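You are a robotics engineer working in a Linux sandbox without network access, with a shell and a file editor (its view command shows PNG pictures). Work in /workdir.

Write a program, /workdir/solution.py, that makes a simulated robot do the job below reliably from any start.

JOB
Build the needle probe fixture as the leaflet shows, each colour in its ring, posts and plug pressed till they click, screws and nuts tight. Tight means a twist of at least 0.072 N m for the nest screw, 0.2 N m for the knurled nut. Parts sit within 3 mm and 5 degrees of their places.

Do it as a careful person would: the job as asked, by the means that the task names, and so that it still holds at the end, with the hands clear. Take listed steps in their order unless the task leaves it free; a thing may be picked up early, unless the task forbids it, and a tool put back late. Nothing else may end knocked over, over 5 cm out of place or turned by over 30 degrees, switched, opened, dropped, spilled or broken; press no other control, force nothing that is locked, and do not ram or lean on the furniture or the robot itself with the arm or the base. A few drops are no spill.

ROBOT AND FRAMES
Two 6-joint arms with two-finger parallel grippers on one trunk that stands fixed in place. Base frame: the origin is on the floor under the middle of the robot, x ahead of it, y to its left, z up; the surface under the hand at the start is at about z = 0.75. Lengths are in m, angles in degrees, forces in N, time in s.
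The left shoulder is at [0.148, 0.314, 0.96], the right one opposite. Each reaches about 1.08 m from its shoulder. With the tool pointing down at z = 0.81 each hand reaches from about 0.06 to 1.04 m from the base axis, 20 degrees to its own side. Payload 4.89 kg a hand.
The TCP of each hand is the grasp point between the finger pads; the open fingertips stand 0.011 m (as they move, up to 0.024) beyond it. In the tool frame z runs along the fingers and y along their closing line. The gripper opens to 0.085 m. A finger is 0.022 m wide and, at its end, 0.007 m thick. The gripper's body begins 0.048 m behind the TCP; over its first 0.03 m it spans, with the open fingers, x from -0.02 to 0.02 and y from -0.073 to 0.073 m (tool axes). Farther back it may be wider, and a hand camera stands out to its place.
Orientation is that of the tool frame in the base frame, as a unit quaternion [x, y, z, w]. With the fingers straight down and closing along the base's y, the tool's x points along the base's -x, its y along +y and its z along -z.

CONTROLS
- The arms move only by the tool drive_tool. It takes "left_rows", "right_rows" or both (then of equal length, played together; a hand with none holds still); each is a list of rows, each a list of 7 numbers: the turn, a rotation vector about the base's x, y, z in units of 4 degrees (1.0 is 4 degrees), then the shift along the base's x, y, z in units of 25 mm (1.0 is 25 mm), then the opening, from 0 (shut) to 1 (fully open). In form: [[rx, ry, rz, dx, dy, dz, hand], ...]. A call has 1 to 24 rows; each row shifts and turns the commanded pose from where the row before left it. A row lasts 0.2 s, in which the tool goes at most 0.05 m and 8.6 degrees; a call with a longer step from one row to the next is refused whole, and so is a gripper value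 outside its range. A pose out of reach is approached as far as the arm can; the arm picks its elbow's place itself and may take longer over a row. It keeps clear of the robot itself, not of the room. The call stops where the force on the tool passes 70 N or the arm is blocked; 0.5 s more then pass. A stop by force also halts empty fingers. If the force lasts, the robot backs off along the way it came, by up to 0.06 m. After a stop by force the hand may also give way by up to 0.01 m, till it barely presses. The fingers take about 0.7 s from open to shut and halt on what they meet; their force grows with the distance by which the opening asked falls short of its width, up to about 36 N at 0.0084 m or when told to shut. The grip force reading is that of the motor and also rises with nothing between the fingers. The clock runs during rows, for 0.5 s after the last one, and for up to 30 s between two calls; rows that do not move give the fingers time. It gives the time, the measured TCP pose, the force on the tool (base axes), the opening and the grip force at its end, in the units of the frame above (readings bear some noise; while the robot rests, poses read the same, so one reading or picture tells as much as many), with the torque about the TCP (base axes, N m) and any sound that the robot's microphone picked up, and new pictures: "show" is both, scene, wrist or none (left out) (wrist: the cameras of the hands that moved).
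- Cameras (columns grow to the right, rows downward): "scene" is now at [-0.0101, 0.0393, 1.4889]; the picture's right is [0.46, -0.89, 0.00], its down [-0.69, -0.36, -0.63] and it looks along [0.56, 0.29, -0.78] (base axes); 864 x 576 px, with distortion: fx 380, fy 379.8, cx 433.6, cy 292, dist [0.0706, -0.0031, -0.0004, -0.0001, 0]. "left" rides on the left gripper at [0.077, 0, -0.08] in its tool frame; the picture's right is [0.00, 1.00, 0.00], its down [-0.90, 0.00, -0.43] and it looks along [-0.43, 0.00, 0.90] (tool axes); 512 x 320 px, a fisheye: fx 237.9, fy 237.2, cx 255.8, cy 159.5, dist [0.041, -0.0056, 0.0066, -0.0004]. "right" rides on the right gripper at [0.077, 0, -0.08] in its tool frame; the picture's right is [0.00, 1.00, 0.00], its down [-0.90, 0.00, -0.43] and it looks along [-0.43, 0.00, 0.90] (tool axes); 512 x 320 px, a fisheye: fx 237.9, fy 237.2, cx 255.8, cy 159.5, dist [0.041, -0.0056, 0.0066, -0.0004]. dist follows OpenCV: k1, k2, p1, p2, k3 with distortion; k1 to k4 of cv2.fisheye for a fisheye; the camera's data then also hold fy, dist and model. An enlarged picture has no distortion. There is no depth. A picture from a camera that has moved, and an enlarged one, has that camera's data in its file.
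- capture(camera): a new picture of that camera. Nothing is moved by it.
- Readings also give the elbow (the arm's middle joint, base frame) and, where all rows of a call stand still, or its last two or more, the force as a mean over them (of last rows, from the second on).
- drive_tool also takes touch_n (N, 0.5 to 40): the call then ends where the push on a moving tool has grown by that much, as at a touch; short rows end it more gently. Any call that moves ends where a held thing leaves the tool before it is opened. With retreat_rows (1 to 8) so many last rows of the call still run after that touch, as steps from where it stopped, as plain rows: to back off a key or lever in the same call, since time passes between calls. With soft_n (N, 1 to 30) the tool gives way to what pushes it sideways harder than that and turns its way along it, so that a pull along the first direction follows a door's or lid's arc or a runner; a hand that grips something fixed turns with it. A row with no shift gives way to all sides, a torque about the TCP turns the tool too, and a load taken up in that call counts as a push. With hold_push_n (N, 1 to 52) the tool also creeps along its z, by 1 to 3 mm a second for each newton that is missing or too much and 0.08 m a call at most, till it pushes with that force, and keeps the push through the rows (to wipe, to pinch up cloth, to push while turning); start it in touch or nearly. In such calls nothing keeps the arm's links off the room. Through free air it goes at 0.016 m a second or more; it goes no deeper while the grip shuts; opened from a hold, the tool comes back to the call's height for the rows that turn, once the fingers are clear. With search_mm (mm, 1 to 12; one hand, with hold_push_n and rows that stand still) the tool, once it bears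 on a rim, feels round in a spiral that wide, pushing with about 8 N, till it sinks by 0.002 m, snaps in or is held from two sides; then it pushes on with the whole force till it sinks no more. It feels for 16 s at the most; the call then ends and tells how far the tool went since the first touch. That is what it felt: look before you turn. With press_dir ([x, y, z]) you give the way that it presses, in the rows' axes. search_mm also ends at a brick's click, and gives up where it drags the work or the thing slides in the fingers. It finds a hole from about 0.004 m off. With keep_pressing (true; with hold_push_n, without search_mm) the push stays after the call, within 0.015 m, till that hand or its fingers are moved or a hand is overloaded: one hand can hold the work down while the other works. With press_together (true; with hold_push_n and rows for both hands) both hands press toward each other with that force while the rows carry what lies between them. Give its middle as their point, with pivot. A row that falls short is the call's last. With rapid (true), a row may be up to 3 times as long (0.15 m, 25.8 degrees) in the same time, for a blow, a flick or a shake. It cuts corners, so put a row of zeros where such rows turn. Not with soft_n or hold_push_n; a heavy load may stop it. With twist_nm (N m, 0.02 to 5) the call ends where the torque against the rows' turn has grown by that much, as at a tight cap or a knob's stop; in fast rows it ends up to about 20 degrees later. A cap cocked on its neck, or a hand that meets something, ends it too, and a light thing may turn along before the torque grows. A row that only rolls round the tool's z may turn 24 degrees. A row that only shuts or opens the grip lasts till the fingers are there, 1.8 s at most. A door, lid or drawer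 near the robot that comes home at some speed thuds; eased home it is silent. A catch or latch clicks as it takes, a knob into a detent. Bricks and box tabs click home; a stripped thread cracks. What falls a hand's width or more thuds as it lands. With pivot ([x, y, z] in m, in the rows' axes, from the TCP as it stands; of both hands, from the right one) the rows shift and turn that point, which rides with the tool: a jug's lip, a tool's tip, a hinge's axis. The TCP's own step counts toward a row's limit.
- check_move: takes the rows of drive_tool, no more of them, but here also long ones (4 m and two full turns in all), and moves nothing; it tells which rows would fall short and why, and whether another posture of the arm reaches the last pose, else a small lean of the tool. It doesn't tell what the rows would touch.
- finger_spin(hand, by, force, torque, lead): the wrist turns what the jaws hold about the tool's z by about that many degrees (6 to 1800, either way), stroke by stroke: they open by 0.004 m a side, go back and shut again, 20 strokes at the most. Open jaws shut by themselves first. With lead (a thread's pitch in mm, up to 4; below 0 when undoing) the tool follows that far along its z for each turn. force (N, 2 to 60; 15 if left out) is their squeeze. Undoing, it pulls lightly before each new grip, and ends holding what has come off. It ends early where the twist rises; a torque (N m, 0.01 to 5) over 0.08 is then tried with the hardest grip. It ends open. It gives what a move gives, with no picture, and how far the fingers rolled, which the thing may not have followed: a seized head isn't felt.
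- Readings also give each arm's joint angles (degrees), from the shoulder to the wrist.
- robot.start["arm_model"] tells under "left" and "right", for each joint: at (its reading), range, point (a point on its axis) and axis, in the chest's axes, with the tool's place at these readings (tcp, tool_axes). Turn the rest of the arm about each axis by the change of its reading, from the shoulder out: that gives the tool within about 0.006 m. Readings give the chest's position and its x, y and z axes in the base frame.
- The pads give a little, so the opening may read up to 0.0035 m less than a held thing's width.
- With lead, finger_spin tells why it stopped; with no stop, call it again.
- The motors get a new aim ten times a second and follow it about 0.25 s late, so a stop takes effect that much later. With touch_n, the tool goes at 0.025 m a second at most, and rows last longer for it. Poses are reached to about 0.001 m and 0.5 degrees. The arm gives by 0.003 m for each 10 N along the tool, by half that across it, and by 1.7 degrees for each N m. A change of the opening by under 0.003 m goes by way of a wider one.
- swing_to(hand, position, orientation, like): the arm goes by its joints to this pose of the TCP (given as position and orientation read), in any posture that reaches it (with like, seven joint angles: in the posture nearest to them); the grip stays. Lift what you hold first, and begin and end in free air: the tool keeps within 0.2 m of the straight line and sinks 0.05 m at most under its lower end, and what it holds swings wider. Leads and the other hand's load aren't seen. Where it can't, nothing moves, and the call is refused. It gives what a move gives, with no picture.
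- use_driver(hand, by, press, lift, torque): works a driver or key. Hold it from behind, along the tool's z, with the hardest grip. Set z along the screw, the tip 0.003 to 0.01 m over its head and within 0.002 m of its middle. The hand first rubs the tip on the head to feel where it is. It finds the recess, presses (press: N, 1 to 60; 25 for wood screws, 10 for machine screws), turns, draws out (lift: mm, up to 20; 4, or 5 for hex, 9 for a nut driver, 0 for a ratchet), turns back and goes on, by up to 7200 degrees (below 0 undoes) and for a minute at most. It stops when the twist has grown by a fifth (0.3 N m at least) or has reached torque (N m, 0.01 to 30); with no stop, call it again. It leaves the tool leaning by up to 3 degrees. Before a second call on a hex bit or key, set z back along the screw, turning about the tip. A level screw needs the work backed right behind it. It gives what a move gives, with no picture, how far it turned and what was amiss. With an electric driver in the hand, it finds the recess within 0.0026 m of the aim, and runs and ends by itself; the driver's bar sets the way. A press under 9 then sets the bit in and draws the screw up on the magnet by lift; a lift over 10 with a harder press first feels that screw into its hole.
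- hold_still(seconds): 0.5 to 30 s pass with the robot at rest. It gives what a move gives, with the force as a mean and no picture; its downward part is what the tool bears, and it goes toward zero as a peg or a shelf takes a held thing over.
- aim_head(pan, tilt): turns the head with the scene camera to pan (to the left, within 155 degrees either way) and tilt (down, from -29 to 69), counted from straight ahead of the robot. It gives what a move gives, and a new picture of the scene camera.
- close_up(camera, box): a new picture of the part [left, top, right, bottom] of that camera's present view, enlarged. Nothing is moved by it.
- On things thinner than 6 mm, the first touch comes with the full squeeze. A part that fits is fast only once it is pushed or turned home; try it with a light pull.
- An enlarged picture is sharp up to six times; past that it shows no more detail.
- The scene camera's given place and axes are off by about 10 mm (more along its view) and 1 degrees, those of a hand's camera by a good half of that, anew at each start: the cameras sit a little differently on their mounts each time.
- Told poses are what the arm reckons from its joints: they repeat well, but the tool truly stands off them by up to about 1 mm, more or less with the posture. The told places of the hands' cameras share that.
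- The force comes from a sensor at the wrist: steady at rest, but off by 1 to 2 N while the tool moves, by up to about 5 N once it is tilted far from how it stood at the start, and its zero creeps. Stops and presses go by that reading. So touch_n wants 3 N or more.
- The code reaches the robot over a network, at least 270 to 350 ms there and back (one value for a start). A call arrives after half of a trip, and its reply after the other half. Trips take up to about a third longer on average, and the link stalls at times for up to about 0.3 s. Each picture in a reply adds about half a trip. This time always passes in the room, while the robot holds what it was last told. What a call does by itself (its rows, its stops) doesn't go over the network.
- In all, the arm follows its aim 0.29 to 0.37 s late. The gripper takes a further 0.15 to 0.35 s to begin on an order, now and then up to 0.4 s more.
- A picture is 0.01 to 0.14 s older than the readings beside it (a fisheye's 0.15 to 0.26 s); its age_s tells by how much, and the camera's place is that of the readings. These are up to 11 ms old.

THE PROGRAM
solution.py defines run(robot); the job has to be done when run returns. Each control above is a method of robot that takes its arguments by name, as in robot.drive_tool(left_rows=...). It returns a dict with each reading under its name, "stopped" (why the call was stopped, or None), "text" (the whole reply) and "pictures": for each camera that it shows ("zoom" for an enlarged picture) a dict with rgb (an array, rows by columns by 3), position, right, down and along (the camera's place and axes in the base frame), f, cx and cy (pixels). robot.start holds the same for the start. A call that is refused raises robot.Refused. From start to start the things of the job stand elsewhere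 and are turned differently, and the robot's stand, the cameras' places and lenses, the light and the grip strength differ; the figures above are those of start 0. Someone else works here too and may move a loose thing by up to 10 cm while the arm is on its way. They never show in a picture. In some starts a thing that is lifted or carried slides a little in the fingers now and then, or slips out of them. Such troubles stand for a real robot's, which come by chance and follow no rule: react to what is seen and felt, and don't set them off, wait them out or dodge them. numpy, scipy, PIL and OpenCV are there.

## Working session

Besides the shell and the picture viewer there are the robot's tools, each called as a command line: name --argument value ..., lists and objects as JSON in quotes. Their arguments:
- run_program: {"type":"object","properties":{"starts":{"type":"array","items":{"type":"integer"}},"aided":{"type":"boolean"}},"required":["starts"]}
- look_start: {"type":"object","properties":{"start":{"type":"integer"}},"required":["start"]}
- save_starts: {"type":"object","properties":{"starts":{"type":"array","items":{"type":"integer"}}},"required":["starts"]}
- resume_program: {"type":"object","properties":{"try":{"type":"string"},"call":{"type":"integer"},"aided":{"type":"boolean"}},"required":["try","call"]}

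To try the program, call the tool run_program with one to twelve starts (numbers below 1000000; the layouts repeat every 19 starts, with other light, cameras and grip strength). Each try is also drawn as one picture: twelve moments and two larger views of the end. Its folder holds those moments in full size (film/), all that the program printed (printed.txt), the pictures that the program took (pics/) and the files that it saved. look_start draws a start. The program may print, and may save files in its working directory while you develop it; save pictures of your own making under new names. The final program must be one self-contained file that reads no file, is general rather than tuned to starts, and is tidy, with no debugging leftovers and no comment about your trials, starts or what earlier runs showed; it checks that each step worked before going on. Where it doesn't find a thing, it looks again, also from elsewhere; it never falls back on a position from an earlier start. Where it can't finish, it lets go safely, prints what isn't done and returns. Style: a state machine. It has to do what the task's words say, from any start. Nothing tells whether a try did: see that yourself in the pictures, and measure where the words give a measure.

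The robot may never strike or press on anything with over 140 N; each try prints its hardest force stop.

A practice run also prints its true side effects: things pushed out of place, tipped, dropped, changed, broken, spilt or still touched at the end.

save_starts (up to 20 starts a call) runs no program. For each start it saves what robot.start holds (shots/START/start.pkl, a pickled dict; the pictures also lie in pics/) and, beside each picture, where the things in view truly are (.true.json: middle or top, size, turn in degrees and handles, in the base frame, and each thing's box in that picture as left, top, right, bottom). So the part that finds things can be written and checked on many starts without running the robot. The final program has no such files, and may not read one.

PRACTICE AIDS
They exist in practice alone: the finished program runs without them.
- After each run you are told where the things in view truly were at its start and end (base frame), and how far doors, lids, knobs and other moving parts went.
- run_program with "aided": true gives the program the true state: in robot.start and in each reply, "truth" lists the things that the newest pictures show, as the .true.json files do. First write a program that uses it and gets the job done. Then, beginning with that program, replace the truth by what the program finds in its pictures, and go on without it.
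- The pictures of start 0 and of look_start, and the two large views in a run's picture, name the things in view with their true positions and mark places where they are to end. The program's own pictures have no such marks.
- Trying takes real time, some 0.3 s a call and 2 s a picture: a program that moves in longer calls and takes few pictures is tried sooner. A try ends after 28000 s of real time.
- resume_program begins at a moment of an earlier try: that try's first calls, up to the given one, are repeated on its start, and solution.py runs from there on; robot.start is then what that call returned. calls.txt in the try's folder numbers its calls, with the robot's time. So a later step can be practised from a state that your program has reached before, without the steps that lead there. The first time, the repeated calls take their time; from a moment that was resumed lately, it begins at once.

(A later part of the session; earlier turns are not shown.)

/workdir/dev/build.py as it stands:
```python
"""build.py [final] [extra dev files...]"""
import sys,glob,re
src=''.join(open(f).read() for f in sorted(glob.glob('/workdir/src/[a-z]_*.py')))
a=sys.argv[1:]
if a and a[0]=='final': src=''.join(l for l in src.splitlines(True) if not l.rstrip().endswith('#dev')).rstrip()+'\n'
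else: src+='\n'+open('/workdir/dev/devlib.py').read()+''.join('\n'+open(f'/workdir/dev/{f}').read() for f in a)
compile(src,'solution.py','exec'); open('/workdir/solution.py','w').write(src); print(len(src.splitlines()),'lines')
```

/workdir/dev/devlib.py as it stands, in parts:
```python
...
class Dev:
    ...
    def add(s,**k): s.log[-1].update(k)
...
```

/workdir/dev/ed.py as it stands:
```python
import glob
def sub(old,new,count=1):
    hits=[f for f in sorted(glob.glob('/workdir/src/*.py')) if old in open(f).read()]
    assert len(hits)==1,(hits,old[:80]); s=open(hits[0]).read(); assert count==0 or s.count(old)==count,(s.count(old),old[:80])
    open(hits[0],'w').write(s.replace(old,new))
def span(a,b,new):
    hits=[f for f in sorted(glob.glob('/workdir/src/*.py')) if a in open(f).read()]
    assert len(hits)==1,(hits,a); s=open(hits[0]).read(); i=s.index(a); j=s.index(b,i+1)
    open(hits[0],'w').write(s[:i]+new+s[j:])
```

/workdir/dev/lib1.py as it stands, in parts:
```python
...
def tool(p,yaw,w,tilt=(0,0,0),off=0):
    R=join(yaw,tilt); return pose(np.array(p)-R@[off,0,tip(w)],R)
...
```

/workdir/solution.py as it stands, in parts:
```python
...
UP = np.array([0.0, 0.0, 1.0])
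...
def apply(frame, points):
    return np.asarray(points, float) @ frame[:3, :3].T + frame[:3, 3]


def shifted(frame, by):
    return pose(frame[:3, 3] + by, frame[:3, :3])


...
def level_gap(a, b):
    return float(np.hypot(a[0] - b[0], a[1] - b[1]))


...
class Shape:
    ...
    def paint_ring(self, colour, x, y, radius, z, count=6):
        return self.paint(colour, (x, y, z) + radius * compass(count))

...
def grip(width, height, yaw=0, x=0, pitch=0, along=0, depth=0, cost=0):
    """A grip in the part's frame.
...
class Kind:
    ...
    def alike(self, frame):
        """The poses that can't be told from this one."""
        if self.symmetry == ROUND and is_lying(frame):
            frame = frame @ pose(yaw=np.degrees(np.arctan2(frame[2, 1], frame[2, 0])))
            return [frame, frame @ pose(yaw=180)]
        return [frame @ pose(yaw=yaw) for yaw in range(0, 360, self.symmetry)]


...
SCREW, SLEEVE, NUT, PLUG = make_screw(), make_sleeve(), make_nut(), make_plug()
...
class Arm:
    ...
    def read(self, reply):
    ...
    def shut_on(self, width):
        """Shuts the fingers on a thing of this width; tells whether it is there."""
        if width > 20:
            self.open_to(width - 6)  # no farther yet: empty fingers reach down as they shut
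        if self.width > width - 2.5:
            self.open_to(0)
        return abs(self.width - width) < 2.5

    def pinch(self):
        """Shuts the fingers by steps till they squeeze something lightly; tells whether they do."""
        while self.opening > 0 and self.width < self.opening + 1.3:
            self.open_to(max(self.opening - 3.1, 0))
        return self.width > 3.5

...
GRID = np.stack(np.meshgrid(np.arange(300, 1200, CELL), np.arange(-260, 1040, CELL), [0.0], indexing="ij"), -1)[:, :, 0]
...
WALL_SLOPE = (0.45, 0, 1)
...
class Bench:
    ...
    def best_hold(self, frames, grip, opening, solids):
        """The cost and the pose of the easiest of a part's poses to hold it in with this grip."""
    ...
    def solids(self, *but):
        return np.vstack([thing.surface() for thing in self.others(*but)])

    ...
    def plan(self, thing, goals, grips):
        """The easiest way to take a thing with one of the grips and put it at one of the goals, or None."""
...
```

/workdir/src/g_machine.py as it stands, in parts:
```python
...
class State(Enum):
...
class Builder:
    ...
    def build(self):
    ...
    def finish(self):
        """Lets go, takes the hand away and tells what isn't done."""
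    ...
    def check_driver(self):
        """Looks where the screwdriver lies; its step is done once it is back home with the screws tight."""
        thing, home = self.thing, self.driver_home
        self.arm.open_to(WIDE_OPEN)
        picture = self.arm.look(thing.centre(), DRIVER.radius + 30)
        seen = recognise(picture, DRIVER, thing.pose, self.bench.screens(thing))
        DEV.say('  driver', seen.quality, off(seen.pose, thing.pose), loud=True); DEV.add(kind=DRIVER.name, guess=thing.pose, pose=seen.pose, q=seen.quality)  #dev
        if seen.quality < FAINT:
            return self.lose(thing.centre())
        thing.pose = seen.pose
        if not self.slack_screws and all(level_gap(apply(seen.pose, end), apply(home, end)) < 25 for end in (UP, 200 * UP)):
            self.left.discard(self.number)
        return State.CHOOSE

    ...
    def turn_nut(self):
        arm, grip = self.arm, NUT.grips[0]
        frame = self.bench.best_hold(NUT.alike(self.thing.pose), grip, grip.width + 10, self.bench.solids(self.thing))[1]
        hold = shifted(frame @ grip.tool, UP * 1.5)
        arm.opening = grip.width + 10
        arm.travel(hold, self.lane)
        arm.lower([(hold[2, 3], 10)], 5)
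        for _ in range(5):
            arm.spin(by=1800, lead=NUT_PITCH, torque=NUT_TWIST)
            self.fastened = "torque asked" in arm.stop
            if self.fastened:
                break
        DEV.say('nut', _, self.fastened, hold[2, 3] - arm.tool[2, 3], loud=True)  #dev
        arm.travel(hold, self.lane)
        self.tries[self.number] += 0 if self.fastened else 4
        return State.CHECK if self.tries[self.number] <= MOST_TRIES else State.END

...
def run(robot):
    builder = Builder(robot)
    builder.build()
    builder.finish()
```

```bash
cd /workdir; cat src/a_geom.py src/b_shape.py; cd dev; python3 build.py final; awk 'length>120{print FNR": "length": "$0}' ../solution.py; python3 -m pyflakes ../solution.py 2>&1 | head
```

```text
"""Builds the needle probe fixture of the leaflet with the left arm.

Lengths are in mm and angles in degrees; a pose is a 4 x 4 matrix in the base
frame. A part's own frame has its origin under its middle, z up and x along it.
"""
from collections import defaultdict, namedtuple
from enum import Enum, auto
from functools import lru_cache
from itertools import compress, product

import cv2
import numpy as np
from scipy.interpolate import PchipInterpolator
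from scipy.optimize import least_squares
from scipy.spatial.transform import Rotation

TABLE = 750.0
UP = np.array([0.0, 0.0, 1.0])
FINGERS_DOWN = np.diag([-1.0, 1.0, -1.0])


# ---------------------------------------------------------------- geometry

def unit(v):
    v = np.asarray(v, float)
    return v / np.maximum(np.linalg.norm(v, axis=-1, keepdims=True), 1e-9)


def turn(rotvec):
    return Rotation.from_rotvec(np.array(rotvec, float), degrees=True).as_matrix()


def rotvec_of(matrix):
    return Rotation.from_matrix(matrix).as_rotvec(degrees=True)


def pose(place=(0, 0, 0), axes=None, yaw=0.0):
    result = np.eye(4)
    result[:3, :3] = turn(UP * yaw) if axes is None else axes
    result[:3, 3] = place
    return result


def inverse(frame):
    return pose(-frame[:3, :3].T @ frame[:3, 3], frame[:3, :3].T)


def apply(frame, points):
    return np.asarray(points, float) @ frame[:3, :3].T + frame[:3, 3]


def shifted(frame, by):
    return pose(frame[:3, 3] + by, frame[:3, :3])


def turned(frame, rotvec, about):
    """The frame after a turn (base axes) about a point."""
    matrix = turn(rotvec)
    return pose(about - matrix @ about, matrix) @ frame


def swing(a, b):
    """The shortest turn from direction a to direction b."""
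    axis = np.cross(a, b)
    angle = np.degrees(np.arctan2(np.linalg.norm(axis), np.dot(a, b)))
    return unit(axis) * angle


def angle_between(a, b):
    return float(np.degrees(np.arctan2(np.linalg.norm(np.cross(a, b)), np.dot(a, b))))


def yaw_of(frame):
    return float(np.degrees(np.arctan2(frame[1, 0], frame[0, 0])))


def tilt_of(frame):
    return angle_between(frame[:3, 2], UP)


def is_lying(frame):
    return 30 < tilt_of(frame) < 150


def wrap(angle):
    return (angle + 180.0) % 360.0 - 180.0


def level_gap(a, b):
    return float(np.hypot(a[0] - b[0], a[1] - b[1]))


def compass(count):
    """Level directions, evenly spread."""
    a = np.arange(count) * 2 * np.pi / count
    return np.c_[np.cos(a), np.sin(a), 0 * a]


def corners_of(low, high):
    return np.array(list(product(*zip(low, high))), float)


# ---------------------------------------------------------------- shapes

class Shape:
    """A thing made of boxes and upright cylinders, with the edges and colours that it shows."""

    def __init__(self, step):
        self.step = step
        self.boxes, self.cylinders, self.walls = [], [], []
        self.points, self.tangents = np.zeros((0, 3)), np.zeros((0, 3))
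        self.spots, self.colours = np.zeros((0, 3)), []

    def _add(self, points, tangents):
        self.points = np.vstack([self.points, points])
        self.tangents = np.vstack([self.tangents, np.broadcast_to(tangents, points.shape)])
        return self

    def line(self, a, b):
        a, b = np.array(a, float), np.array(b, float)
        count = max(1, round(np.linalg.norm(b - a) / self.step))
        return self._add(a + np.outer((np.arange(count) + 0.5) / count, b - a), unit(b - a))

    def rectangle(self, x, y, length, width, z):
        corners = [(x + i * length / 2, y + j * width / 2, z)
                   for i, j in ((1, 1), (-1, 1), (-1, -1), (1, -1))]
        for k in range(4):
            self.line(corners[k - 1], corners[k])
        return self

    def circle(self, x, y, radius, z):
        out = compass(max(12, round(2 * np.pi * radius / self.step)))
        return self._add((x, y, z) + radius * out, np.cross(UP, out))

    def box(self, x, y, length, width, low, high, edges="top"):
        self.boxes.append((np.array([x - length / 2, y - width / 2, low]),
                           np.array([x + length / 2, y + width / 2, high])))
        if "top" in edges:
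            self.rectangle(x, y, length, width, high)
        if "foot" in edges:
            self.rectangle(x, y, length, width, low)
        if "side" in edges:
            for i in (-length / 2, length / 2):
                for j in (-width / 2, width / 2):
                    self.line((x + i, y + j, low), (x + i, y + j, high))
        return self

    def cylinder(self, x, y, radius, low, high, edges="top side"):
        self.cylinders.append((x, y, radius, low, high))
        if "top" in edges:
            self.circle(x, y, radius, high)
        if "foot" in edges:
            self.circle(x, y, radius, low)
        if "side" in edges:
            count = max(1, round((high - low) / self.step))
            self.walls += [(x, y, low + (high - low) * (k + 0.5) / count, radius, 0, side)
                           for k in range(count) for side in (-1, 1)]
        return self

    def lathe(self, profile):
        """Adds a smooth solid round the z axis, given its radius at some heights."""
        heights, radii = np.array(list(profile.items())).T
        for k in range(1, len(heights)):
            self.cylinder(0, 0, min(radii[k - 1:k + 1]), *heights[k - 1:k + 1], "")
        radius = PchipInterpolator(heights, radii)
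        self.walls += [(0, 0, z, radius(z), radius(z, 1), side)
                       for z in np.linspace(heights[:-1], heights[1:], 4, endpoint=False).flat for side in (-1, 1)]
        return self

    def underside(self, holes=()):
        """Adds the edges that the first box, with holes of (x, y, radius), shows only from below."""
        self.rectangle(0, 0, *(2 * self.boxes[0][1][:2] - 0.7), 0)
        for hole in holes:
            self.circle(*hole, 0)
        return self

    def paint(self, colour, spots):
        self.spots = np.vstack([self.spots, spots])
        self.colours += [colour] * len(spots)
        return self

    def paint_ring(self, colour, x, y, radius, z, count=6):
        return self.paint(colour, (x, y, z) + radius * compass(count))

    def carry(self, other, offset):
        """Adds the solids of another shape."""
        dx, dy, dz = offset
        self.boxes += [(low + offset, high + offset) for low, high in other.boxes]
        self.cylinders += [(x + dx, y + dy, radius, low + dz, high + dz) for x, y, radius, low, high in other.cylinders]
        return self

    def bounds(self):
        corners = [corner for box in self.boxes for corner in box]
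        for x, y, radius, low, high in self.cylinders:
            corners += [(x - radius, y - radius, low), (x + radius, y + radius, high)]
        return np.min(corners, axis=0), np.max(corners, axis=0)

    def surface(self):
        """Points spread over all of the solids' faces."""
        def spread(low, high):
            return np.linspace(low, high, int((high - low) / 4) + 2)

        points = []
        for low, high in self.boxes:
            grid = np.stack(np.meshgrid(*map(spread, low, high)), -1).reshape(-1, 3)
            points.append(grid[((grid == low) | (grid == high)).any(1)])
        for x, y, radius, low, high in self.cylinders:
            points += [(x, y, z) + radius * compass(16) for z in spread(low, high)]
            points += [(x, y, z) + radius / 2 * compass(6) for z in (low, high)]
        return np.vstack(points)

    def distance(self, points):
        """How far each point is from the solids; below zero inside them."""
        rows = np.ascontiguousarray(points.T)
        beyond = [np.maximum(low[:, None] - rows, rows - high[:, None]) for low, high in self.boxes]
        for x, y, radius, low, high in self.cylinders:
            beyond.append(np.array([np.sqrt((rows[0] - x) ** 2 + (rows[1] - y) ** 2) - radius,
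                                    np.maximum(low - rows[2], rows[2] - high)]))
        return np.min([np.linalg.norm(np.maximum(gaps, 0), axis=0) + np.minimum(gaps.max(0), 0)
                       for gaps in beyond], axis=0)

    def hides(self, points, eye, grow=-0.1):
        """Which points lie behind the solids as seen from the eye (all in the shape's frame)."""
        ray = unit(eye - points)
        ray = np.where(np.abs(ray) < 1e-9, 1e-9, ray)
        hidden = np.zeros(len(points), bool)
        for low, high in self.boxes:
            a, b = (low - grow - points) / ray, (high + grow - points) / ray
            enter, leave = np.minimum(a, b).max(1), np.maximum(a, b).min(1)
            hidden |= leave > np.maximum(enter, 0)
        for x, y, radius, low, high in self.cylinders:
            off = points[:, :2] - (x, y)
            square = (ray[:, :2] ** 2).sum(1)
            middle = -(off * ray[:, :2]).sum(1) / square
            room = middle ** 2 - ((off ** 2).sum(1) - (radius + grow) ** 2) / square
            half = np.sqrt(np.maximum(room, 0))
            a, b = (low - grow - points[:, 2]) / ray[:, 2], (high + grow - points[:, 2]) / ray[:, 2]
            enter = np.maximum(middle - half, np.minimum(a, b))
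            leave = np.minimum(middle + half, np.maximum(a, b))
            hidden |= leave > np.maximum(enter, 0)
        return hidden

    def outline(self, eye):
        """Points and tangents of the edges and silhouettes that the eye sees."""
        points, tangents = self.points, self.tangents
        if self.walls:
            walls = np.array(self.walls)
            (dx, dy, dz), (radius, slope, side) = (eye - walls[:, :3]).T, walls[:, 3:].T
            cosine = (radius + slope * dz) / np.hypot(dx, dy)
            a = np.arctan2(dy, dx) + side * np.arccos(np.clip(cosine, -1, 1))
            rim = walls[:, :3] + np.c_[radius * np.cos(a), radius * np.sin(a), 0 * a]
            along = unit(np.cross(np.c_[np.cos(a), np.sin(a), -slope], eye - rim))
            grazed = (np.abs(cosine) < 1) & (np.hypot(dx, dy) > 2.76 * radius)
            points, tangents = np.vstack([points, rim[grazed]]), np.vstack([tangents, along[grazed]])
        seen = ~self.hides(points, eye)
        return points[seen], tangents[seen]


2012 lines
317: 121:     """Slanted grips that can turn a part onto or off its side; at the height, a pad's corner is 'sunk' past its axis."""
462: 121:     shape.paint_ring("black", 0, 0, 4, 15.8, 3).paint_ring("pale", -37, 0, 3, 8.5, 4).paint_ring("red", 37, 0, 3, 1.7, 4)
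1225: 122:         self.walls = (GRID[foot][::2, None] + UP * self.table + np.outer(np.arange(0, 330, 8), WALL_SLOPE)).reshape(-1, 3)
1420: 121:         """A way to stand an upturned flat thing on one end, leaning to the side on which it will be upright; or None."""
1737: 123:         if arm.tool[2, 3] < plan.tool[2, 3] + 3 and (arm.pinch() if plan.grip.makeshift else arm.shut_on(plan.grip.width)):
1943: 124:         if not self.slack_screws and all(level_gap(apply(seen.pose, end), apply(home, end)) < 25 for end in (UP, 200 * UP)):
1981: 121:         frame = self.bench.best_hold(NUT.alike(self.thing.pose), grip, grip.width + 10, self.bench.solids(self.thing))[1]
python3.13: No module named pyflakes
```

```bash
cd /workdir; cat dev/devlib.py; cat dev/story.sh; python3 - <<'EOF'
import re,collections,tokenize
c=collections.Counter(t.string for t in tokenize.generate_tokens(open('/workdir/solution.py').readline) if t.type==1)
import ast
t=ast.parse(open('/workdir/solution.py').read())
d=set()
for n in ast.walk(t):
    if isinstance(n,(ast.FunctionDef,ast.ClassDef)): d.add(n.name)
    if isinstance(n,ast.Name) and isinstance(n.ctx,ast.Store): d.add(n.id)
    if isinstance(n,ast.Attribute) and isinstance(n.ctx,ast.Store): d.add(n.attr)
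    if isinstance(n,ast.alias): d.add(n.asname or n.name)
    if isinstance(n,ast.arg): d.add(n.arg)
print([x for x in d if c[x]<2])
EOF
```

```text
import pickle, zlib, base64, time, traceback
class Dev:
    def __init__(s): s.log=[]; s.tag=''; s.t=0; s.t0=time.time(); s.c0=time.process_time(); s.f=open('trace.txt','w'); s.n=0; s.truth=None; s.data={}; s.notes=[]
    def say(s,*a,loud=False):
        with np.printoptions(suppress=True,precision=1,linewidth=200):
            line=f"{s.t:.0f} "+' '.join(f'{x:.2f}' if isinstance(x,float) else str(x) for x in a)
        s.f.write(line+'\n'); s.f.flush()
        if loud: s.notes.append(line)
    def reply(s,arm,r):
        s.t=r['time_s']; s.n+=1; s.last=r
        extra=[l for l in r['text'].split('\n') if l and not l.startswith(('left_','right_','chest','head','time_s','left joints','right joints','stops so far'))] if s.n>1 else ''
        y,l=heading(arm.tool)
        s.say('     .',arm.tool[:3,3],f"y{y:.0f} l{np.linalg.norm(l):.0f} w{arm.width:.1f} g{r['left_grasp_force']} F{r['left_contact_force']} M{r['left_moment']}",' '.join(extra).replace('(left hand)','').replace('the force on the tool changed by as much as was asked','TOUCH').replace('the commanded pose','cmd')[:300])
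    def picture(s,arm,r):
        p=r['pictures']['zoom']; s.truth=r.get('truth')
        s.log.append(dict(p,rgb=None,tcp=arm.tool[:3,3]/1000,R=arm.tool[:3,:3],w=arm.width,tag=s.tag,truth=s.truth,err=arm.mount_error,gains=arm.gains,t=s.t,
                          things=[(t.kind.name,t.pose,t.loose) for t in s.bench.things] if hasattr(s,'bench') else []))
        s.say('   pic',len(s.log)-1,s.tag)
    def snap(s,b,state):
        ts=b.bench.things; ix=lambda t: ts.index(t) if t in ts else None
        d=dict(t=s.t,state=state.name,things=[(t.kind.name,t.pose,t.loose) for t in ts],thing=ix(b.thing),fitted={n:ix(t) for n,t in b.fitted.items()},
               plan=b.plan and (b.plan[0],tuple(b.plan[1]),*b.plan[2:]),
               b={k:v for k,v in vars(b).items() if k not in('robot','arm','bench','pictures','thing','fitted','plan','grip')},grip=b.grip and tuple(b.grip),seen={k.name:list(v) for k,v in b.bench.trails.items()},
               bench={k:v for k,v in vars(b.bench).items() if k not in('things','trails')},
               arm={k:v for k,v in vars(b.arm).items() if k not in('robot','lens')},lens=dict(b.arm.lens,rgb=np.zeros((320,512,0))))
        s.data.setdefault('snaps',[]).append((s.t,state.name,b.number,zlib.compress(pickle.dumps(d))))
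    def add(s,**k): s.log[-1].update(k)
    def spoil(s,b,t): return t
    def dump(s):
        pickle.dump(s.log,open('log.pkl','wb')); pickle.dump(s.data,open('data.pkl','wb'))
        open('notes.txt','w').write('\n'.join(s.notes)+'\n'); print(f'sim {s.t:.0f} real {time.time()-s.t0:.0f} cpu {time.process_time()-s.c0:.0f}')
DEV=Dev()
def off(a,b):
    "pose a relative to b: shift (base axes) and rotvec"
    return np.r_[a[:3,3]-b[:3,3],rotvec_of(a[:3,:3]@b[:3,:3].T)]
KINDS={k.name:k for k in [DRIVER,BASE,BLOCK,RACK,NEST,BOARD,BRIDGE,SCREW,SLEEVE,NUT,PLUG,*POSTS.values(),*PROBES.values()]}
def restore(robot,blob):
    d=pickle.loads(zlib.decompress(base64.b64decode(blob)))
    class R: start=dict(robot.start,pictures={'left':d['lens']})
    b=Builder(R); b.robot=b.arm.robot=robot
    vars(b).update(d['b']); vars(b.bench).update(d['bench']); vars(b.arm).update(d['arm'])
    ts=b.bench.things=[Thing(KINDS[n],p) for n,p,_ in d['things']]
    for t,x in zip(ts,d['things']): t.loose=x[2]
    b.thing=None if d['thing'] is None else ts[d['thing']]; b.fitted={n:ts[i] for n,i in d['fitted'].items()}
    b.plan=d['plan'] and Plan(d['plan'][0],Grip(*d['plan'][1]),*d['plan'][2:])
    b.grip=d['grip'] and Grip(*d['grip']); b.bench.trails=defaultdict(list,{KINDS[k]:v if isinstance(v,list) else [v] for k,v in d['seen'].items()})
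    DEV.first=State[d['state']]
    return b
_run=run
def run(robot):
    try: _run(robot)
    except BaseException: DEV.say(traceback.format_exc()[-500:],loud=True)
    finally: DEV.dump()
for d in "$@"; do echo "== $d"; grep -E "^[0-9]+ (PLACE .*Dropped|[A-Z_]+ .*(Blocked|Refused|Dropped)|found|no plan|grasp failed|GAVE|cannot|put back|LAY_DOWN|  gone|  felt|  seen 0\.[0-2]|  in hand [a-z ]+ 0\.[0-2]|  fitted .*False|  press False)" /workdir/runs/$d/trace.txt | sed -E 's/([0-9])\.[0-9]*([] ])/\1\2/g; s/ +/ /g; s/PLACE //; s/Dropped\(.mine.\)/DROP/' | cut -c1-70 | tr '\n' ';'; echo; done
['turn_nut', 'take_stock', 'grasp', 'check', 'survey', 'lay_down', 'choose', 'review', 'recover', 'park', 'drive_screw', 'carry_driver', 'run', 'approach', 'search', 'check_driver', 'turn_over']
```

```bash
cd /workdir/dev; cat > e1.py <<'EOF'
from ed import *
sub('''    """Slanted grips that can turn a part onto or off its side; at the height, a pad's corner is 'sunk' past its axis."""''',
'''    """Slanted grips to turn a part onto or off its side; at the height, a pad's corner is 'sunk' past its axis."""''')
sub('''    shape.paint_ring("black", 0, 0, 4, 15.8, 3).paint_ring("pale", -37, 0, 3, 8.5, 4).paint_ring("red", 37, 0, 3, 1.7, 4)
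''','''    shape.paint_ring("black", 0, 0, 4, 15.8, 3)
    shape.paint_ring("pale", -37, 0, 3, 8.5, 4).paint_ring("red", 37, 0, 3, 1.7, 4)
''')
sub('''        self.walls = (GRID[foot][::2, None] + UP * self.table + np.outer(np.arange(0, 330, 8), WALL_SLOPE)).reshape(-1, 3)
''','''        face = UP * self.table + np.outer(np.arange(0, 330, 8), WALL_SLOPE)
        self.walls = (GRID[foot][::2, None] + face).reshape(-1, 3)
''')
sub('''        """A way to stand an upturned flat thing on one end, leaning to the side on which it will be upright; or None."""''',
'''        """A way to stand an upturned flat thing on one end, leaning so that it comes down upright; or None."""''')
sub('''        if arm.tool[2, 3] < plan.tool[2, 3] + 3 and (arm.pinch() if plan.grip.makeshift else arm.shut_on(plan.grip.width)):
''','''        down = arm.tool[2, 3] < plan.tool[2, 3] + 3
        if down and (arm.pinch() if plan.grip.makeshift else arm.shut_on(plan.grip.width)):
''')
sub('''        thing.pose = seen.pose
        if not self.slack_screws and all(level_gap(apply(seen.pose, end), apply(home, end)) < 25 for end in (UP, 200 * UP)):
''','''        thing.pose = seen.pose
        at_home = all(level_gap(apply(seen.pose, end), apply(home, end)) < 25 for end in (UP, 200 * UP))
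        if at_home and not self.slack_screws:
''')
sub('''        arm, grip = self.arm, NUT.grips[0]
        frame = self.bench.best_hold(NUT.alike(self.thing.pose), grip, grip.width + 10, self.bench.solids(self.thing))[1]
        hold = shifted(frame @ grip.tool, UP * 1.5)
        arm.opening = grip.width + 10
''','''        arm, bench, grip = self.arm, self.bench, NUT.grips[0]
        arm.opening = grip.width + 10
        frame = bench.best_hold(NUT.alike(self.thing.pose), grip, arm.opening, bench.solids(self.thing))[1]
        if frame is None:
            return State.END
        hold = shifted(frame @ grip.tool, UP * 1.5)
''')
sub('''    builder.build()
    builder.finish()''','''    try:
        builder.build()
    finally:
        builder.finish()''')
EOF
python3 e1.py; sed -n 288,308p ../src/g_machine.py; python3 build.py final; awk 'length>120' ../solution.py; python3 build.py
```

```text
        arm, plan = self.arm, self.plan
        arm.travel(plan.tool, self.lane)
        arm.open_to(plan.opening)
        arm.lower([(plan.tool[2, 3] + 4, 10), (plan.tool[2, 3], 2)], 5)
        down = arm.tool[2, 3] < plan.tool[2, 3] + 3
        if down and (arm.pinch() if plan.grip.makeshift else arm.shut_on(plan.grip.width)):
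            if self.thing.kind is DRIVER and self.driver_home is None:
                self.driver_home = self.thing.pose
            self.note_grip(plan.grip)
            arm.rise()
            if plan.grip.makeshift:
                return State.LAY_DOWN
            if self.thing.kind is DRIVER and not self.aside:
                return State.CARRY_DRIVER
            return State.TURN_OVER if self.thing.kind.is_upturned(self.thing.pose) else State.PLACE
        DEV.say('grasp failed', self.thing.kind.name, arm.tool[2, 3] - plan.tool[2, 3], arm.width, loud=True)  #dev
        self.bench.failed_tools.append(plan.tool)
        self.bench.missed_places.append(self.thing.centre())
        self.let_go()
        return self.lose(self.thing.centre())

2020 lines
2113 lines
```

run_program --starts '[308,312,316,320]'

```text
start 308: the program ran to its end; ended at 2612 s after 776 calls; force stops 0; side effects: none; picture: runs/032_start308/film.png
truly, at the start (base frame, m): board nest middle [0.559, 0.613, 0.756], turned 157.0 degrees; target board middle [0.645, 0.454, 0.758], turned -98.0 degrees; probe bridge middle [0.855, 0.762, 0.756], turned -73.0 degrees; red needle probe middle [0.731, 0.115, 0.783], turned -80.0 degrees; yellow needle probe middle [0.696, 0.072, 0.783], turned -80.0 degrees; green needle probe middle [0.743, 0.044, 0.783], turned -80.0 degrees; white needle probe middle [0.683, 0.143, 0.783], turned -80.0 degrees; black needle probe middle [0.702, 0.037, 0.783], turned -80.0 degrees; green needle probe middle [0.724, 0.151, 0.783], turned -80.0 degrees; red needle probe middle [0.689, 0.108, 0.783], turned -80.0 degrees; yellow needle probe middle [0.737, 0.08, 0.783], turned -80.0 degrees; spacer sleeve middle [0.884, 0.626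, 0.765], turned 37.0 degrees; spacer sleeve middle [0.881, 0.416, 0.765], turned 88.0 degrees; nest screw middle [0.637, 0.353, 0.758], turned -102.0 degrees; knurled nut middle [0.585, 0.25, 0.757], turned -100.0 degrees; knurled nut middle [0.563, -0.062, 0.757], turned 1.0 degrees
truly, at the end (base frame, m): board nest middle [0.779, 0.35, 0.769], turned -90.0 degrees; target board middle [0.78, 0.35, 0.779], turned -90.0 degrees; probe bridge middle [0.78, 0.349, 0.799], turned -90.0 degrees; red needle probe middle [0.796, 0.337, 0.8], turned 30.0 degrees; yellow needle probe middle [0.764, 0.362, 0.8], turned -120.0 degrees; green needle probe middle [0.796, 0.363, 0.8], turned -120.0 degrees; white needle probe middle [0.764, 0.31, 0.8], turned -118.0 degrees; black needle probe middle [0.796, 0.388, 0.8], turned -45.0 degrees; green needle probe middle [0.764, 0.336, 0.8], turned -120.0 degrees; red needle probe middle [0.764, 0.388, 0.8], turned -44.0 degrees; yellow needle probe middle [0.796, 0.311, 0.8], turned -150.0 degrees; spacer sleeve middle [0.78, 0.264, 0.778], turned 47.0 degrees; spacer sleeve middle [0.779, 0.435, 0.778], turned 89.0 degrees; knurled nut middle [0.78, 0.265, 0.812], turned -123.0 degrees; knurled nut middle [0.779, 0.435, 0.812], turned -24.0 degrees; red binding post middle [0.727, 0.412, 0.77], turned 64.0 degrees
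The fixture is built.
sim 2612 real 2538 cpu 355

start 312: the program ran to its end; ended at 2739 s after 774 calls; force stops 0; side effects: none; picture: runs/032_start312/film.png
truly, at the start (base frame, m): board nest middle [0.506, 0.466, 0.756], turned 157.0 degrees; target board middle [0.667, 0.745, 0.758], turned -40.0 degrees; probe bridge middle [0.531, 0.467, 0.769], turned -26.0 degrees; red needle probe middle [0.756, 0.128, 0.783], turned -88.0 degrees; yellow needle probe middle [0.715, 0.091, 0.783], turned -88.0 degrees; green needle probe middle [0.759, 0.056, 0.783], turned -88.0 degrees; white needle probe middle [0.713, 0.163, 0.783], turned -88.0 degrees; black needle probe middle [0.717, 0.055, 0.783], turned -88.0 degrees; green needle probe middle [0.755, 0.164, 0.783], turned -88.0 degrees; red needle probe middle [0.714, 0.127, 0.783], turned -88.0 degrees; yellow needle probe middle [0.757, 0.092, 0.783], turned -88.0 degrees; spacer sleeve middle [0.661, 0.303, 0.765], turned 154.0 degrees; spacer sleeve middle [0.881, 0.361, 0.765], turned 109.0 degrees; nest screw middle [0.707, -0.092, 0.758], turned -177.0 degrees; knurled nut middle [0.601, 0.32, 0.757], turned -20.0 degrees; knurled nut middle [0.743, -0.067, 0.757], turned 92.0 degrees
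truly, at the end (base frame, m): board nest middle [0.78, 0.35, 0.769], turned -90.0 degrees; target board middle [0.78, 0.35, 0.779], turned -90.0 degrees; probe bridge middle [0.779, 0.35, 0.799], turned -90.0 degrees; red needle probe middle [0.796, 0.336, 0.8], turned -120.0 degrees; yellow needle probe middle [0.763, 0.362, 0.8], turned -135.0 degrees; green needle probe middle [0.796, 0.362, 0.8], turned -120.0 degrees; white needle probe middle [0.763, 0.31, 0.8], turned -135.0 degrees; black needle probe middle [0.795, 0.389, 0.8], turned -44.0 degrees; green needle probe middle [0.764, 0.336, 0.8], turned -135.0 degrees; red needle probe middle [0.763, 0.388, 0.8], turned -45.0 degrees; yellow needle probe middle [0.796, 0.31, 0.8], turned -165.0 degrees; spacer sleeve middle [0.78, 0.435, 0.778], turned 154.0 degrees; spacer sleeve middle [0.78, 0.264, 0.778], turned 110.0 degrees; nest screw middle [0.779, 0.406, 0.767], turned -142.0 degrees; knurled nut middle [0.779, 0.435, 0.812], turned -39.0 degrees; knurled nut middle [0.78, 0.265, 0.812], turned -153.0 degrees
The fixture is built.
sim 2739 real 2607 cpu 377

start 316: the program ran to its end; ended at 1723 s after 514 calls; force stops 0; side effects: none; picture: runs/032_start316/film.png
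truly, at the start (base frame, m): board nest middle [0.56, 0.545, 0.756], turned -68.0 degrees; target board middle [0.554, 0.786, 0.76], turned 146.0 degrees; probe bridge middle [0.762, 0.696, 0.756], turned -50.0 degrees; red needle probe middle [0.649, 0.116, 0.783], turned -81.0 degrees; yellow needle probe middle [0.613, 0.074, 0.783], turned -81.0 degrees; green needle probe middle [0.661, 0.045, 0.783], turned -81.0 degrees; white needle probe middle [0.602, 0.145, 0.783], turned -81.0 degrees; black needle probe middle [0.619, 0.038, 0.783], turned -81.0 degrees; green needle probe middle [0.643, 0.152, 0.783], turned -81.0 degrees; red needle probe middle [0.608, 0.109, 0.783], turned -81.0 degrees; yellow needle probe middle [0.655, 0.081, 0.783], turned -81.0 degrees; spacer sleeve middle [0.778, 0.427, 0.765], turned 114.0 degrees; spacer sleeve middle [0.55, 0.401, 0.765], turned -140.0 degrees; knurled nut middle [0.568, 0.303, 0.757], turned -1.0 degrees; knurled nut middle [0.778, 0.017, 0.757], turned -109.0 degrees; red binding post middle [0.679, -0.071, 0.765], turned 162.0 degrees
truly, at the end (base frame, m): board nest middle [0.679, 0.349, 0.769], turned -90.0 degrees; target board middle [0.679, 0.35, 0.779], turned -90.0 degrees; probe bridge middle [0.68, 0.35, 0.799], turned -90.0 degrees; red needle probe middle [0.696, 0.336, 0.8], turned 30.0 degrees; yellow needle probe middle [0.664, 0.363, 0.8], turned -30.0 degrees; green needle probe middle [0.696, 0.362, 0.8], turned 30.0 degrees; white needle probe middle [0.664, 0.311, 0.8], turned -30.0 degrees; black needle probe middle [0.696, 0.389, 0.8], turned -45.0 degrees; green needle probe middle [0.664, 0.337, 0.8], turned -30.0 degrees; red needle probe middle [0.664, 0.389, 0.8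], turned -45.0 degrees; yellow needle probe middle [0.696, 0.31, 0.8], turned 0.0 degrees; spacer sleeve middle [0.68, 0.434, 0.778], turned 114.0 degrees; spacer sleeve middle [0.68, 0.264, 0.778], turned -135.0 degrees; knurled nut middle [0.68, 0.435, 0.812], turned -26.0 degrees; knurled nut middle [0.679, 0.265, 0.812], turned -136.0 degrees; red binding post middle [0.627, 0.412, 0.77], turned 133.0 degrees
The fixture is built.
sim 1722 real 1781 cpu 169

start 320: the program ran to its end; ended at 1612 s after 465 calls; force stops 0; side effects: none; picture: runs/032_start320/film.png
truly, at the start (base frame, m): board nest middle [0.52, 0.274, 0.756], turned 114.0 degrees; target board middle [0.473, 0.672, 0.764], turned -176.0 degrees; probe bridge middle [0.505, 0.525, 0.756], turned 6.0 degrees; red needle probe middle [0.651, 0.158, 0.783], turned -90.0 degrees; yellow needle probe middle [0.609, 0.122, 0.783], turned -90.0 degrees; green needle probe middle [0.651, 0.086, 0.783], turned -90.0 degrees; white needle probe middle [0.609, 0.194, 0.783], turned -90.0 degrees; black needle probe middle [0.609, 0.086, 0.783], turned -90.0 degrees; green needle probe middle [0.651, 0.194, 0.783], turned -90.0 degrees; red needle probe middle [0.609, 0.158, 0.783], turned -90.0 degrees; yellow needle probe middle [0.651, 0.122, 0.783], turned -90.0 degrees; spacer sleeve middle [0.795, 0.531, 0.765], turned -87.0 degrees; spacer sleeve middle [0.82, 0.406, 0.765], turned 55.0 degrees; nest screw middle [0.621, -0.033, 0.758], turned 66.0 degrees; knurled nut middle [0.89, 0.026, 0.757], turned 84.0 degrees; knurled nut middle [0.51, 0.13, 0.757], turned 130.0 degrees
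truly, at the end (base frame, m): board nest middle [0.68, 0.35, 0.769], turned -90.0 degrees; target board middle [0.68, 0.349, 0.779], turned -90.0 degrees; probe bridge middle [0.68, 0.349, 0.799], turned -90.0 degrees; red needle probe middle [0.696, 0.336, 0.8], turned -60.0 degrees; yellow needle probe middle [0.664, 0.362, 0.8], turned -45.0 degrees; green needle probe middle [0.696, 0.362, 0.8], turned -60.0 degrees; white needle probe middle [0.664, 0.31, 0.8], turned -45.0 degrees; black needle probe middle [0.696, 0.388, 0.8], turned -135.0 degrees; green needle probe middle [0.664, 0.336, 0.8], turned -45.0 degrees; red needle probe middle [0.664, 0.388, 0.8], turned -135.0 degrees; yellow needle probe middle [0.696, 0.31, 0.8], turned -15.0 degrees; spacer sleeve middle [0.68, 0.264, 0.778], turned -88.0 degrees; spacer sleeve middle [0.68, 0.435, 0.778], turned 54.0 degrees; knurled nut middle [0.68, 0.434, 0.812], turned 71.0 degrees; knurled nut middle [0.68, 0.264, 0.812], turned 116.0 degrees; red binding post middle [0.628, 0.412, 0.77], turned 51.0 degrees
The fixture is built.
sim 1612 real 1683 cpu 150
```

```bash
cd /workdir; for s in 308 312; do echo == $s; cut -c1-150 runs/032_start$s/notes.txt | grep -v '^[0-9]* \[\]'; done
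```

```text
== 308
74 cal [-0.9 -3.8  6.8 -1.  -0.2 -0.2] [780.  349.9 750.3] -90.06 0.18
74 stock 24
200 PLACE screw Dropped() [755.4 305.9 878.9]
204   check screw 0.14 [ 0.  0. -0.  0.  0. -0.]
209   check screw 0.12 [-0.   0.1 -0.1 -0.   0.  -0. ]
214   check screw 0.12 [ 0.2 -0.   0.5  0.   0.1  0. ]
223   check screw 0.12 [ 0.  -0.   2.4  0.   0.   0. ]
223 check failed screw
320 found screw 3 [731.8 326.2 767.7] 77.87
368 PLACE screw Dropped() [705.1 338.7 871.6]
408 found screw 1 [770.9 198.5 754.8] 78.63
512 grasp failed screw 0.31 0.00
552 found screw 1 [523.  326.8 754.9] 77.78
610 grasp failed screw -0.41 0.00
678 found screw 2 [489.8 394.2 755.1] 76.66
712 grasp failed screw -0.66 0.00
752 found screw 1 [474.7 408.3 754.6] 79.41
844   seat screw 1.96
846   seat screw 1.86
851   check screw 0.00 [0. 0. 0. 0. 0. 0.]
881   in hand screwdriver 0.74 [-2.5  1.6  3.7 -0.6 -0.8  0.5] [104.2   1.6 144.1] [ -0.3   0.7 165.1]
893   in hand screwdriver 0.71 [ 0.7  1.2  0.2 -0.1  0.   0. ] [104.9   2.8 144.3] [  0.1  -0.3 165.8]
906   stand True -0.19 33.70
906   in hand screwdriver 0.64 [ 6.  -0.1 -4.9  0.   3.6 -0. ] [110.8   2.6 139.2] [ -2.5  -0.3 165.7]
913   swivelled 41.97 [2.5, 1.0, 3.5]
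923   stand True 1.00 32.00
923   in hand screwdriver 0.63 [15.6 -1.4 -0.3  0.6  4.3  0. ] [ 17.1   0.7 179.1] [  1.9  -0.8 164. ]
928   swivelled 5.99 [2.8, 0.2, 2.7]
938   stand True 0.59 32.00
938   in hand screwdriver 0.58 [ 7.3  0.2  0.1 -0.2  3.  -0. ] [  9.6   1.1 179.5] [  2.2  -1.1 163.8]
942   swivelled 3.37 [1.7, 0.6, 4.4]
952   stand True 0.42 32.00
952   in hand screwdriver 0.58 [ 8.   0.3  0.1 -0.2  3.  -0. ] [ 10.    1.2 179.6] [  2.4  -1.  163.9]
957   swivelled 3.51 [1.5, 0.5, 4.1]
967   stand True 0.46 32.00
967   in hand screwdriver 0.60 [10.3  0.6  0.2 -0.3  3.9 -0. ] [  9.7   1.1 179.6] [  2.1  -0.8 163.8]
972   swivelled 3.40 [1.5, 0.5, 3.7]
972 put back screwdriver
982   stand True 0.61 32.00
982   in hand screwdriver 0.62 [ 9.3  0.7  0.1 -0.2  3.3 -0. ] [  9.8   0.8 179.7] [  2.3  -0.6 163.9]
989   swivelled -37.19 [-3.5, 1.1, 8.7]
1000   stand False -10.15 32.00
1000   in hand screwdriver 0.52 [-23.7  -0.1  20.2  -0.  -14.    0. ] [ 74.4   0.9 152.8] [  7.4  -0.6 155.6]
1006   swivelled -12.08 [-0.2, 1.0, -1.0]
1015   stand True 2.94 32.00
1015   in hand screwdriver 0.52 [-28.5  -0.9  22.4   0.3 -14.2  -0.3] [ 70.3   0.5 156.1] [  8.1  -0.5 156.5]
1021   swivelled -13.98 [-0.1, 0.6, -0.6]
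1031   stand True 0.78 32.00
1031   in hand screwdriver 0.52 [-26.2  -0.9  20.9   0.1 -12.6  -0.1] [ 73.9   0.2 153.5] [  7.4  -0.4 155.9]
1036   swivelled -12.35 [-0.1, 0.7, -0.8]
1047   stand True 1.26 32.00
1047   in hand screwdriver 0.51 [-25.9   0.5  20.6  -0.1 -12.6   0.1] [ 73.8   0.6 153.4] [  7.4  -0.3 155.8]
1052   swivelled -12.36 [-0.2, 0.3, -0.6]
1066   down [ 0.4 -0.3 21.9 -0.7 -0.1 -0.1] [ 0.6 11.5 23.9  1.1 -0.1 -0.1]
1071   driver 0.64 [ 1.5  4.   0.  -0.   0.   1.5]
1093   in hand screwdriver 0.76 [-1.6  0.4  2.8  0.  -0.  -0. ] [105.1   0.4 143.2] [ -1.1  -0.5 165. ]
1104   in hand screwdriver 0.74 [ 0.8 -0.   0.4  0.1  0.1 -0.1] [105.9   0.4 143.6] [ -1.1  -0.9 165.8]
1115   stand True -0.40 33.70
1115   in hand screwdriver 0.69 [ 0.4 -0.1 -0.4 -0.  -0.3  0. ] [106.    0.2 142.9] [  0.2  -0.6 165.4]
1122   swivelled 39.87 [2.8, 0.5, 5.5]
1132   stand True -0.09 32.00
1132   in hand screwdriver 0.65 [22.4  2.   0.1 -0.7  8.2 -0.1] [ 22.8   1.9 178.8] [ -0.2  -0.7 164.4]
1136   swivelled 7.98 [3.1, 0.5, 4.4]
1146   stand True 0.02 32.00
1146   in hand screwdriver 0.58 [-0.5 -0.2  0.   0.2 -0.  -0. ] [  3.3   1.2 180.3] [  0.6  -0.6 164.3]
1220   drive  937.00 [-2.  -1.6  6.4] -120.92 [-1.3  0.9  0. ] 32.00
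1280   drive the twist has grown 363.00 [-0.6 -0.8 11.2] -129.43 [-0.7  0.6  0. ] 32.00
1294   stand True 10.20 32.00
1294   in hand screwdriver 0.59 [ 0.3  0.5 -0.  -0.2  0.   0. ] [  3.9   1.8 190.5] [  1.   -0.7 174.5]
1298   swivelled 1.27 [1.1, 0.3, 5.3]
1308   stand True 0.21 32.00
1308   in hand screwdriver 0.59 [ 2.6 -0.2  0.  -0.1  1.  -0. ] [  3.1   1.6 190.7] [  1.   -0.6 174.8]
1311   swivelled 1.02 [1.1, 0.1, 4.6]
1321   stand True 0.12 32.00
1321   in hand screwdriver 0.58 [ 0.3  0.1 -0.   0.3  0.4  0. ] [  2.2   1.7 190.7] [  0.9  -0.6 174.7]
1343   drive the twist has grown 3.00 [ 0.4 -0.4  0.8] -48.41 [-0.9 -0.7  0. ] 32.00
1360   drive the twist has grown 3.00 [ 0.8 -0.7  0.9] -59.75 [-1.  -0.5  0. ] 32.00
1374   stand True -0.01 32.00
1374   in hand screwdriver 0.58 [ 0.   0.  -0.   0.   0.2  0. ] [  2.3   1.8 190.7] [  0.5  -0.8 174.7]
1448   drive  898.00 [-1.7 -0.6  6.5] -130.31 [-0.5  0.8  0. ] 32.00
1495   drive the twist has grown 551.00 [-0.9 -1.2  0.5] -91.21 [-0.8  0.7  0. ] 32.00
1514   drive the twist has grown 3.00 [ 0.  -0.6  0.6] -16.80 [-0.6 -0.7  0. ] 32.00
1516 put back screwdriver
1527   stand True -0.39 32.00
1527   in hand screwdriver 0.58 [ 0.4  0.5 -0.  -0.2  0.   0. ] [  2.7   2.3 190.3] [  0.8  -0.6 174.3]
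1534   swivelled -39.74 [-3.6, 0.9, 6.4]
1544   stand True 3.91 32.00
1544   in hand screwdriver 0.63 [-13.4  -0.7  11.4   0.4  -5.6  -0.4] [100.3   0.7 161.4] [ -0.3  -0.4 176.6]
1548   swivelled -6.01 [-2.9, 0.9, 4.4]
1558   stand True 0.31 32.00
1558   in hand screwdriver 0.63 [-2.4  0.7  2.1  0.1 -1.4 -0.1] [110.8   1.3 152.9] [ -0.4  -0.7 176.1]
1577   down [ 2.8 11.5  2.9 -1.2  0.6 -0.3] [-0.5 -0.7  1.6 -0.3  0.5 -0.5]
1583   driver 0.61 [ 0.4  0.9  0.  -0.  -0.  -1.6]
1939 nut 2 True 6.66
2150 nut 2 True 6.05
2253   seat red probe 18.19
2427   seat white probe 16.50
2606 review []
== 312
72 cal [-2.4  3.8  0.4 -0.3 -0.3  0.4] [779.2 349.8 749.3] -90.05 0.24
72 stock 23
183 found nest 1 [505.1 466.2 757.4] 0.22
223   seat nest 10.81
225 PLACE nest Dropped() [779.5 351.1 794. ]
288 GRASP screw Dropped() [818.6 -42.2 879.1]
306 found screw 1 [769.8 -57.5 753.9] 77.80
370 grasp failed screw -0.01 0.00
414 found screw 1 [615.5  94.6 753.6] 82.21
481 grasp failed screw 0.29 0.00
522 found screw 1 [497.6 341.9 753.8] 78.67
536   seen 0.40 [0.4 1.1 0.  0.  0.  4.2]
590 grasp failed screw 0.09 0.00
630 found screw 1 [494.2 434.9 753.9] 77.75
674   seat screw -2.17
711   in hand screw 0.60 [ 3.1 -0.3 -0.9  0.1  0.2 -0. ]
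727   check screw 0.00 [ 0.3 -0.1 -2.4  0.   0.1 -0. ]
758   in hand screwdriver 0.73 [ 0.   2.8  1.4 -0.6  0.1  0.9] [140.8   2.8 105.7] [ -1.6   0.8 166.9]
768   in hand screwdriver 0.72 [ 0.1 -0.4  1.3  0.1 -0.2 -0.1] [140.8   2.4 106.9] [ -2.    1.  167.7]
781   stand True -1.51 34.30
781   in hand screwdriver 0.55 [ 3.9 -0.1 -6.2  0.   2.9 -0.1] [143.4   2.2  99.9] [ -2.9   1.  166.2]
789   swivelled 59.68 [0.2, 0.2, 11.9]
800   stand True -0.49 34.10
800   in hand screwdriver 0.49 [-8.5 -0.1  0.2  0.2 -4.2 -0. ] [ -7.5   1.2 180.7] [  1.3  -0.2 164.9]
804   swivelled -2.60 [-1.7, 0.8, 5.7]
814   stand True 0.20 34.10
814   in hand screwdriver 0.52 [-0.1 -0.1  0.   0.  -0.   0. ] [  0.8   0.7 181.2] [  1.   -0.1 165.2]
889   drive  901.00 [-0.6 -0.2  6.9] -128.05 [ 0.3  0.2 -0. ] 34.10
964   drive  70.00 [-0.3 -1.4  8.7] -132.20 [ 0.   0.3 -0. ] 33.20
1010   drive the twist has grown 314.00 [ 0.5 -0.3  2.6] 120.92 [ 0.6  0.1 -0. ] 33.20
1026   stand True 1.80 33.20
1026   in hand screwdriver 0.51 [-0.1  0.4 -0.  -0.1  0.2  0. ] [  0.7   1.1 183. ] [  0.5  -0.2 167. ]
1049   drive the twist has grown 2.00 [1.3 0.  5.6] -70.37 [-0.1  0.2  0. ] 33.20
1062   stand True 4.60 33.20
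1062   in hand screwdriver 0.51 [ 0.7 -1.2  0.   0.3  0.3  0. ] [  1.4  -0.1 187.6] [  0.4   0.  171.6]
1088   drive the twist has grown 2.00 [-0.3  0.5  0.9] -78.14 [-0.3  0.9  0. ] 33.20
1104   drive the twist has grown 0.00 [1.1 0.5 1. ] 1.60 [ 0.1 -0.2  0. ] 33.20
1117   stand True -0.21 33.20
1117   in hand screwdriver 0.54 [ 1.8  0.  -0.   0.1  0.6 -0. ] [  3.3  -0.  187.4] [  0.4  -0.3 171.4]
1121   swivelled 1.09 [0.5, -0.3, 5.8]
1131   stand True -0.23 33.20
1131   in hand screwdriver 0.53 [-0.3 -0.4 -0.   0.1  0.2  0. ] [  0.2  -0.6 187.5] [  0.6   0.  171.5]
1202   drive  843.00 [-2.4  0.8  7.3] -128.97 [ 0.1  0.3 -0. ] 33.20
1265   drive the twist has grown 504.00 [-0.5 -1.1  3.1] -49.54 [-0.1  0.   0. ] 33.20
1279   stand True 2.20 33.20
1279   in hand screwdriver 0.54 [ 1.1  0.9  0.  -0.3  0.5  0. ] [  1.3   0.3 189.7] [  0.2   0.  173.7]
1302   drive the twist has grown 1.00 [-0.3 -0.3  0.8] -63.85 [-0.9  0.4  0. ] 33.20
1322   drive the twist has grown 2.00 [-0.1 -0.6  1. ] -70.05 [-0.7  0.6  0. ] 33.20
1323 put back screwdriver
1336   stand True -0.11 33.20
1336   in hand screwdriver 0.53 [ 1.3 -0.4 -0.   0.1  0.3 -0. ] [  2.6  -0.1 189.6] [  0.6   0.1 173.6]
1343   swivelled -57.05 [-4.2, 6.2, 4.8]
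1353   stand True -0.10 33.20
1353   in hand screwdriver 0.58 [ 3.8 -0.2 -6.2 -0.2  3.1  0.3] [149.2  -0.1  98.7] [ -2.7   0.7 170.6]
1358   swivelled 3.07 [-1.7, 4.7, 3.4]
1368   stand True -0.75 33.20
1368   in hand screwdriver 0.54 [-4.2  0.4  7.1 -0.  -4.3  0. ] [140.1   0.  112.9] [  1.4  -0.1 170.4]
1388   down [ 0.2 -0.   2.2  0.3  0.2 -0.3] [ 0.4 -3.5 -6.5  3.4 -0.3  0.1]
1394   driver 0.60 [-3.6 -3.8  0.  -0.  -0.  -0.4]
1426   seat board 3.54
1529   in hand bridge 0.79 [ 0.3  0.   5.8  0.2 -0.3  0.1]
1756 nut 2 True 7.79
1784 PLACE nut Dropped() [770.8 193.5 870.2]
1834 found nut 1 [759.3  17.7 753.8] 179.08
1965 found nut 1 [602.9 217.5 753.8] 179.12
1982   seen 0.00 [ 0.2  0.   0.  -0.  -0.  -0.2]
2036 found nut 1 [603.  217.4 753.8] 179.05
2087   seat nut -1.56
2118   in hand nut 0.64 [ 2.2  0.1 -1.3  0.   0.6 -0. ]
2124   seat nut 8.77
2126   seat nut 8.77
2133   seat nut 7.60
2137   felt -0.20
2320 nut 2 True 5.56
2732 review []
```

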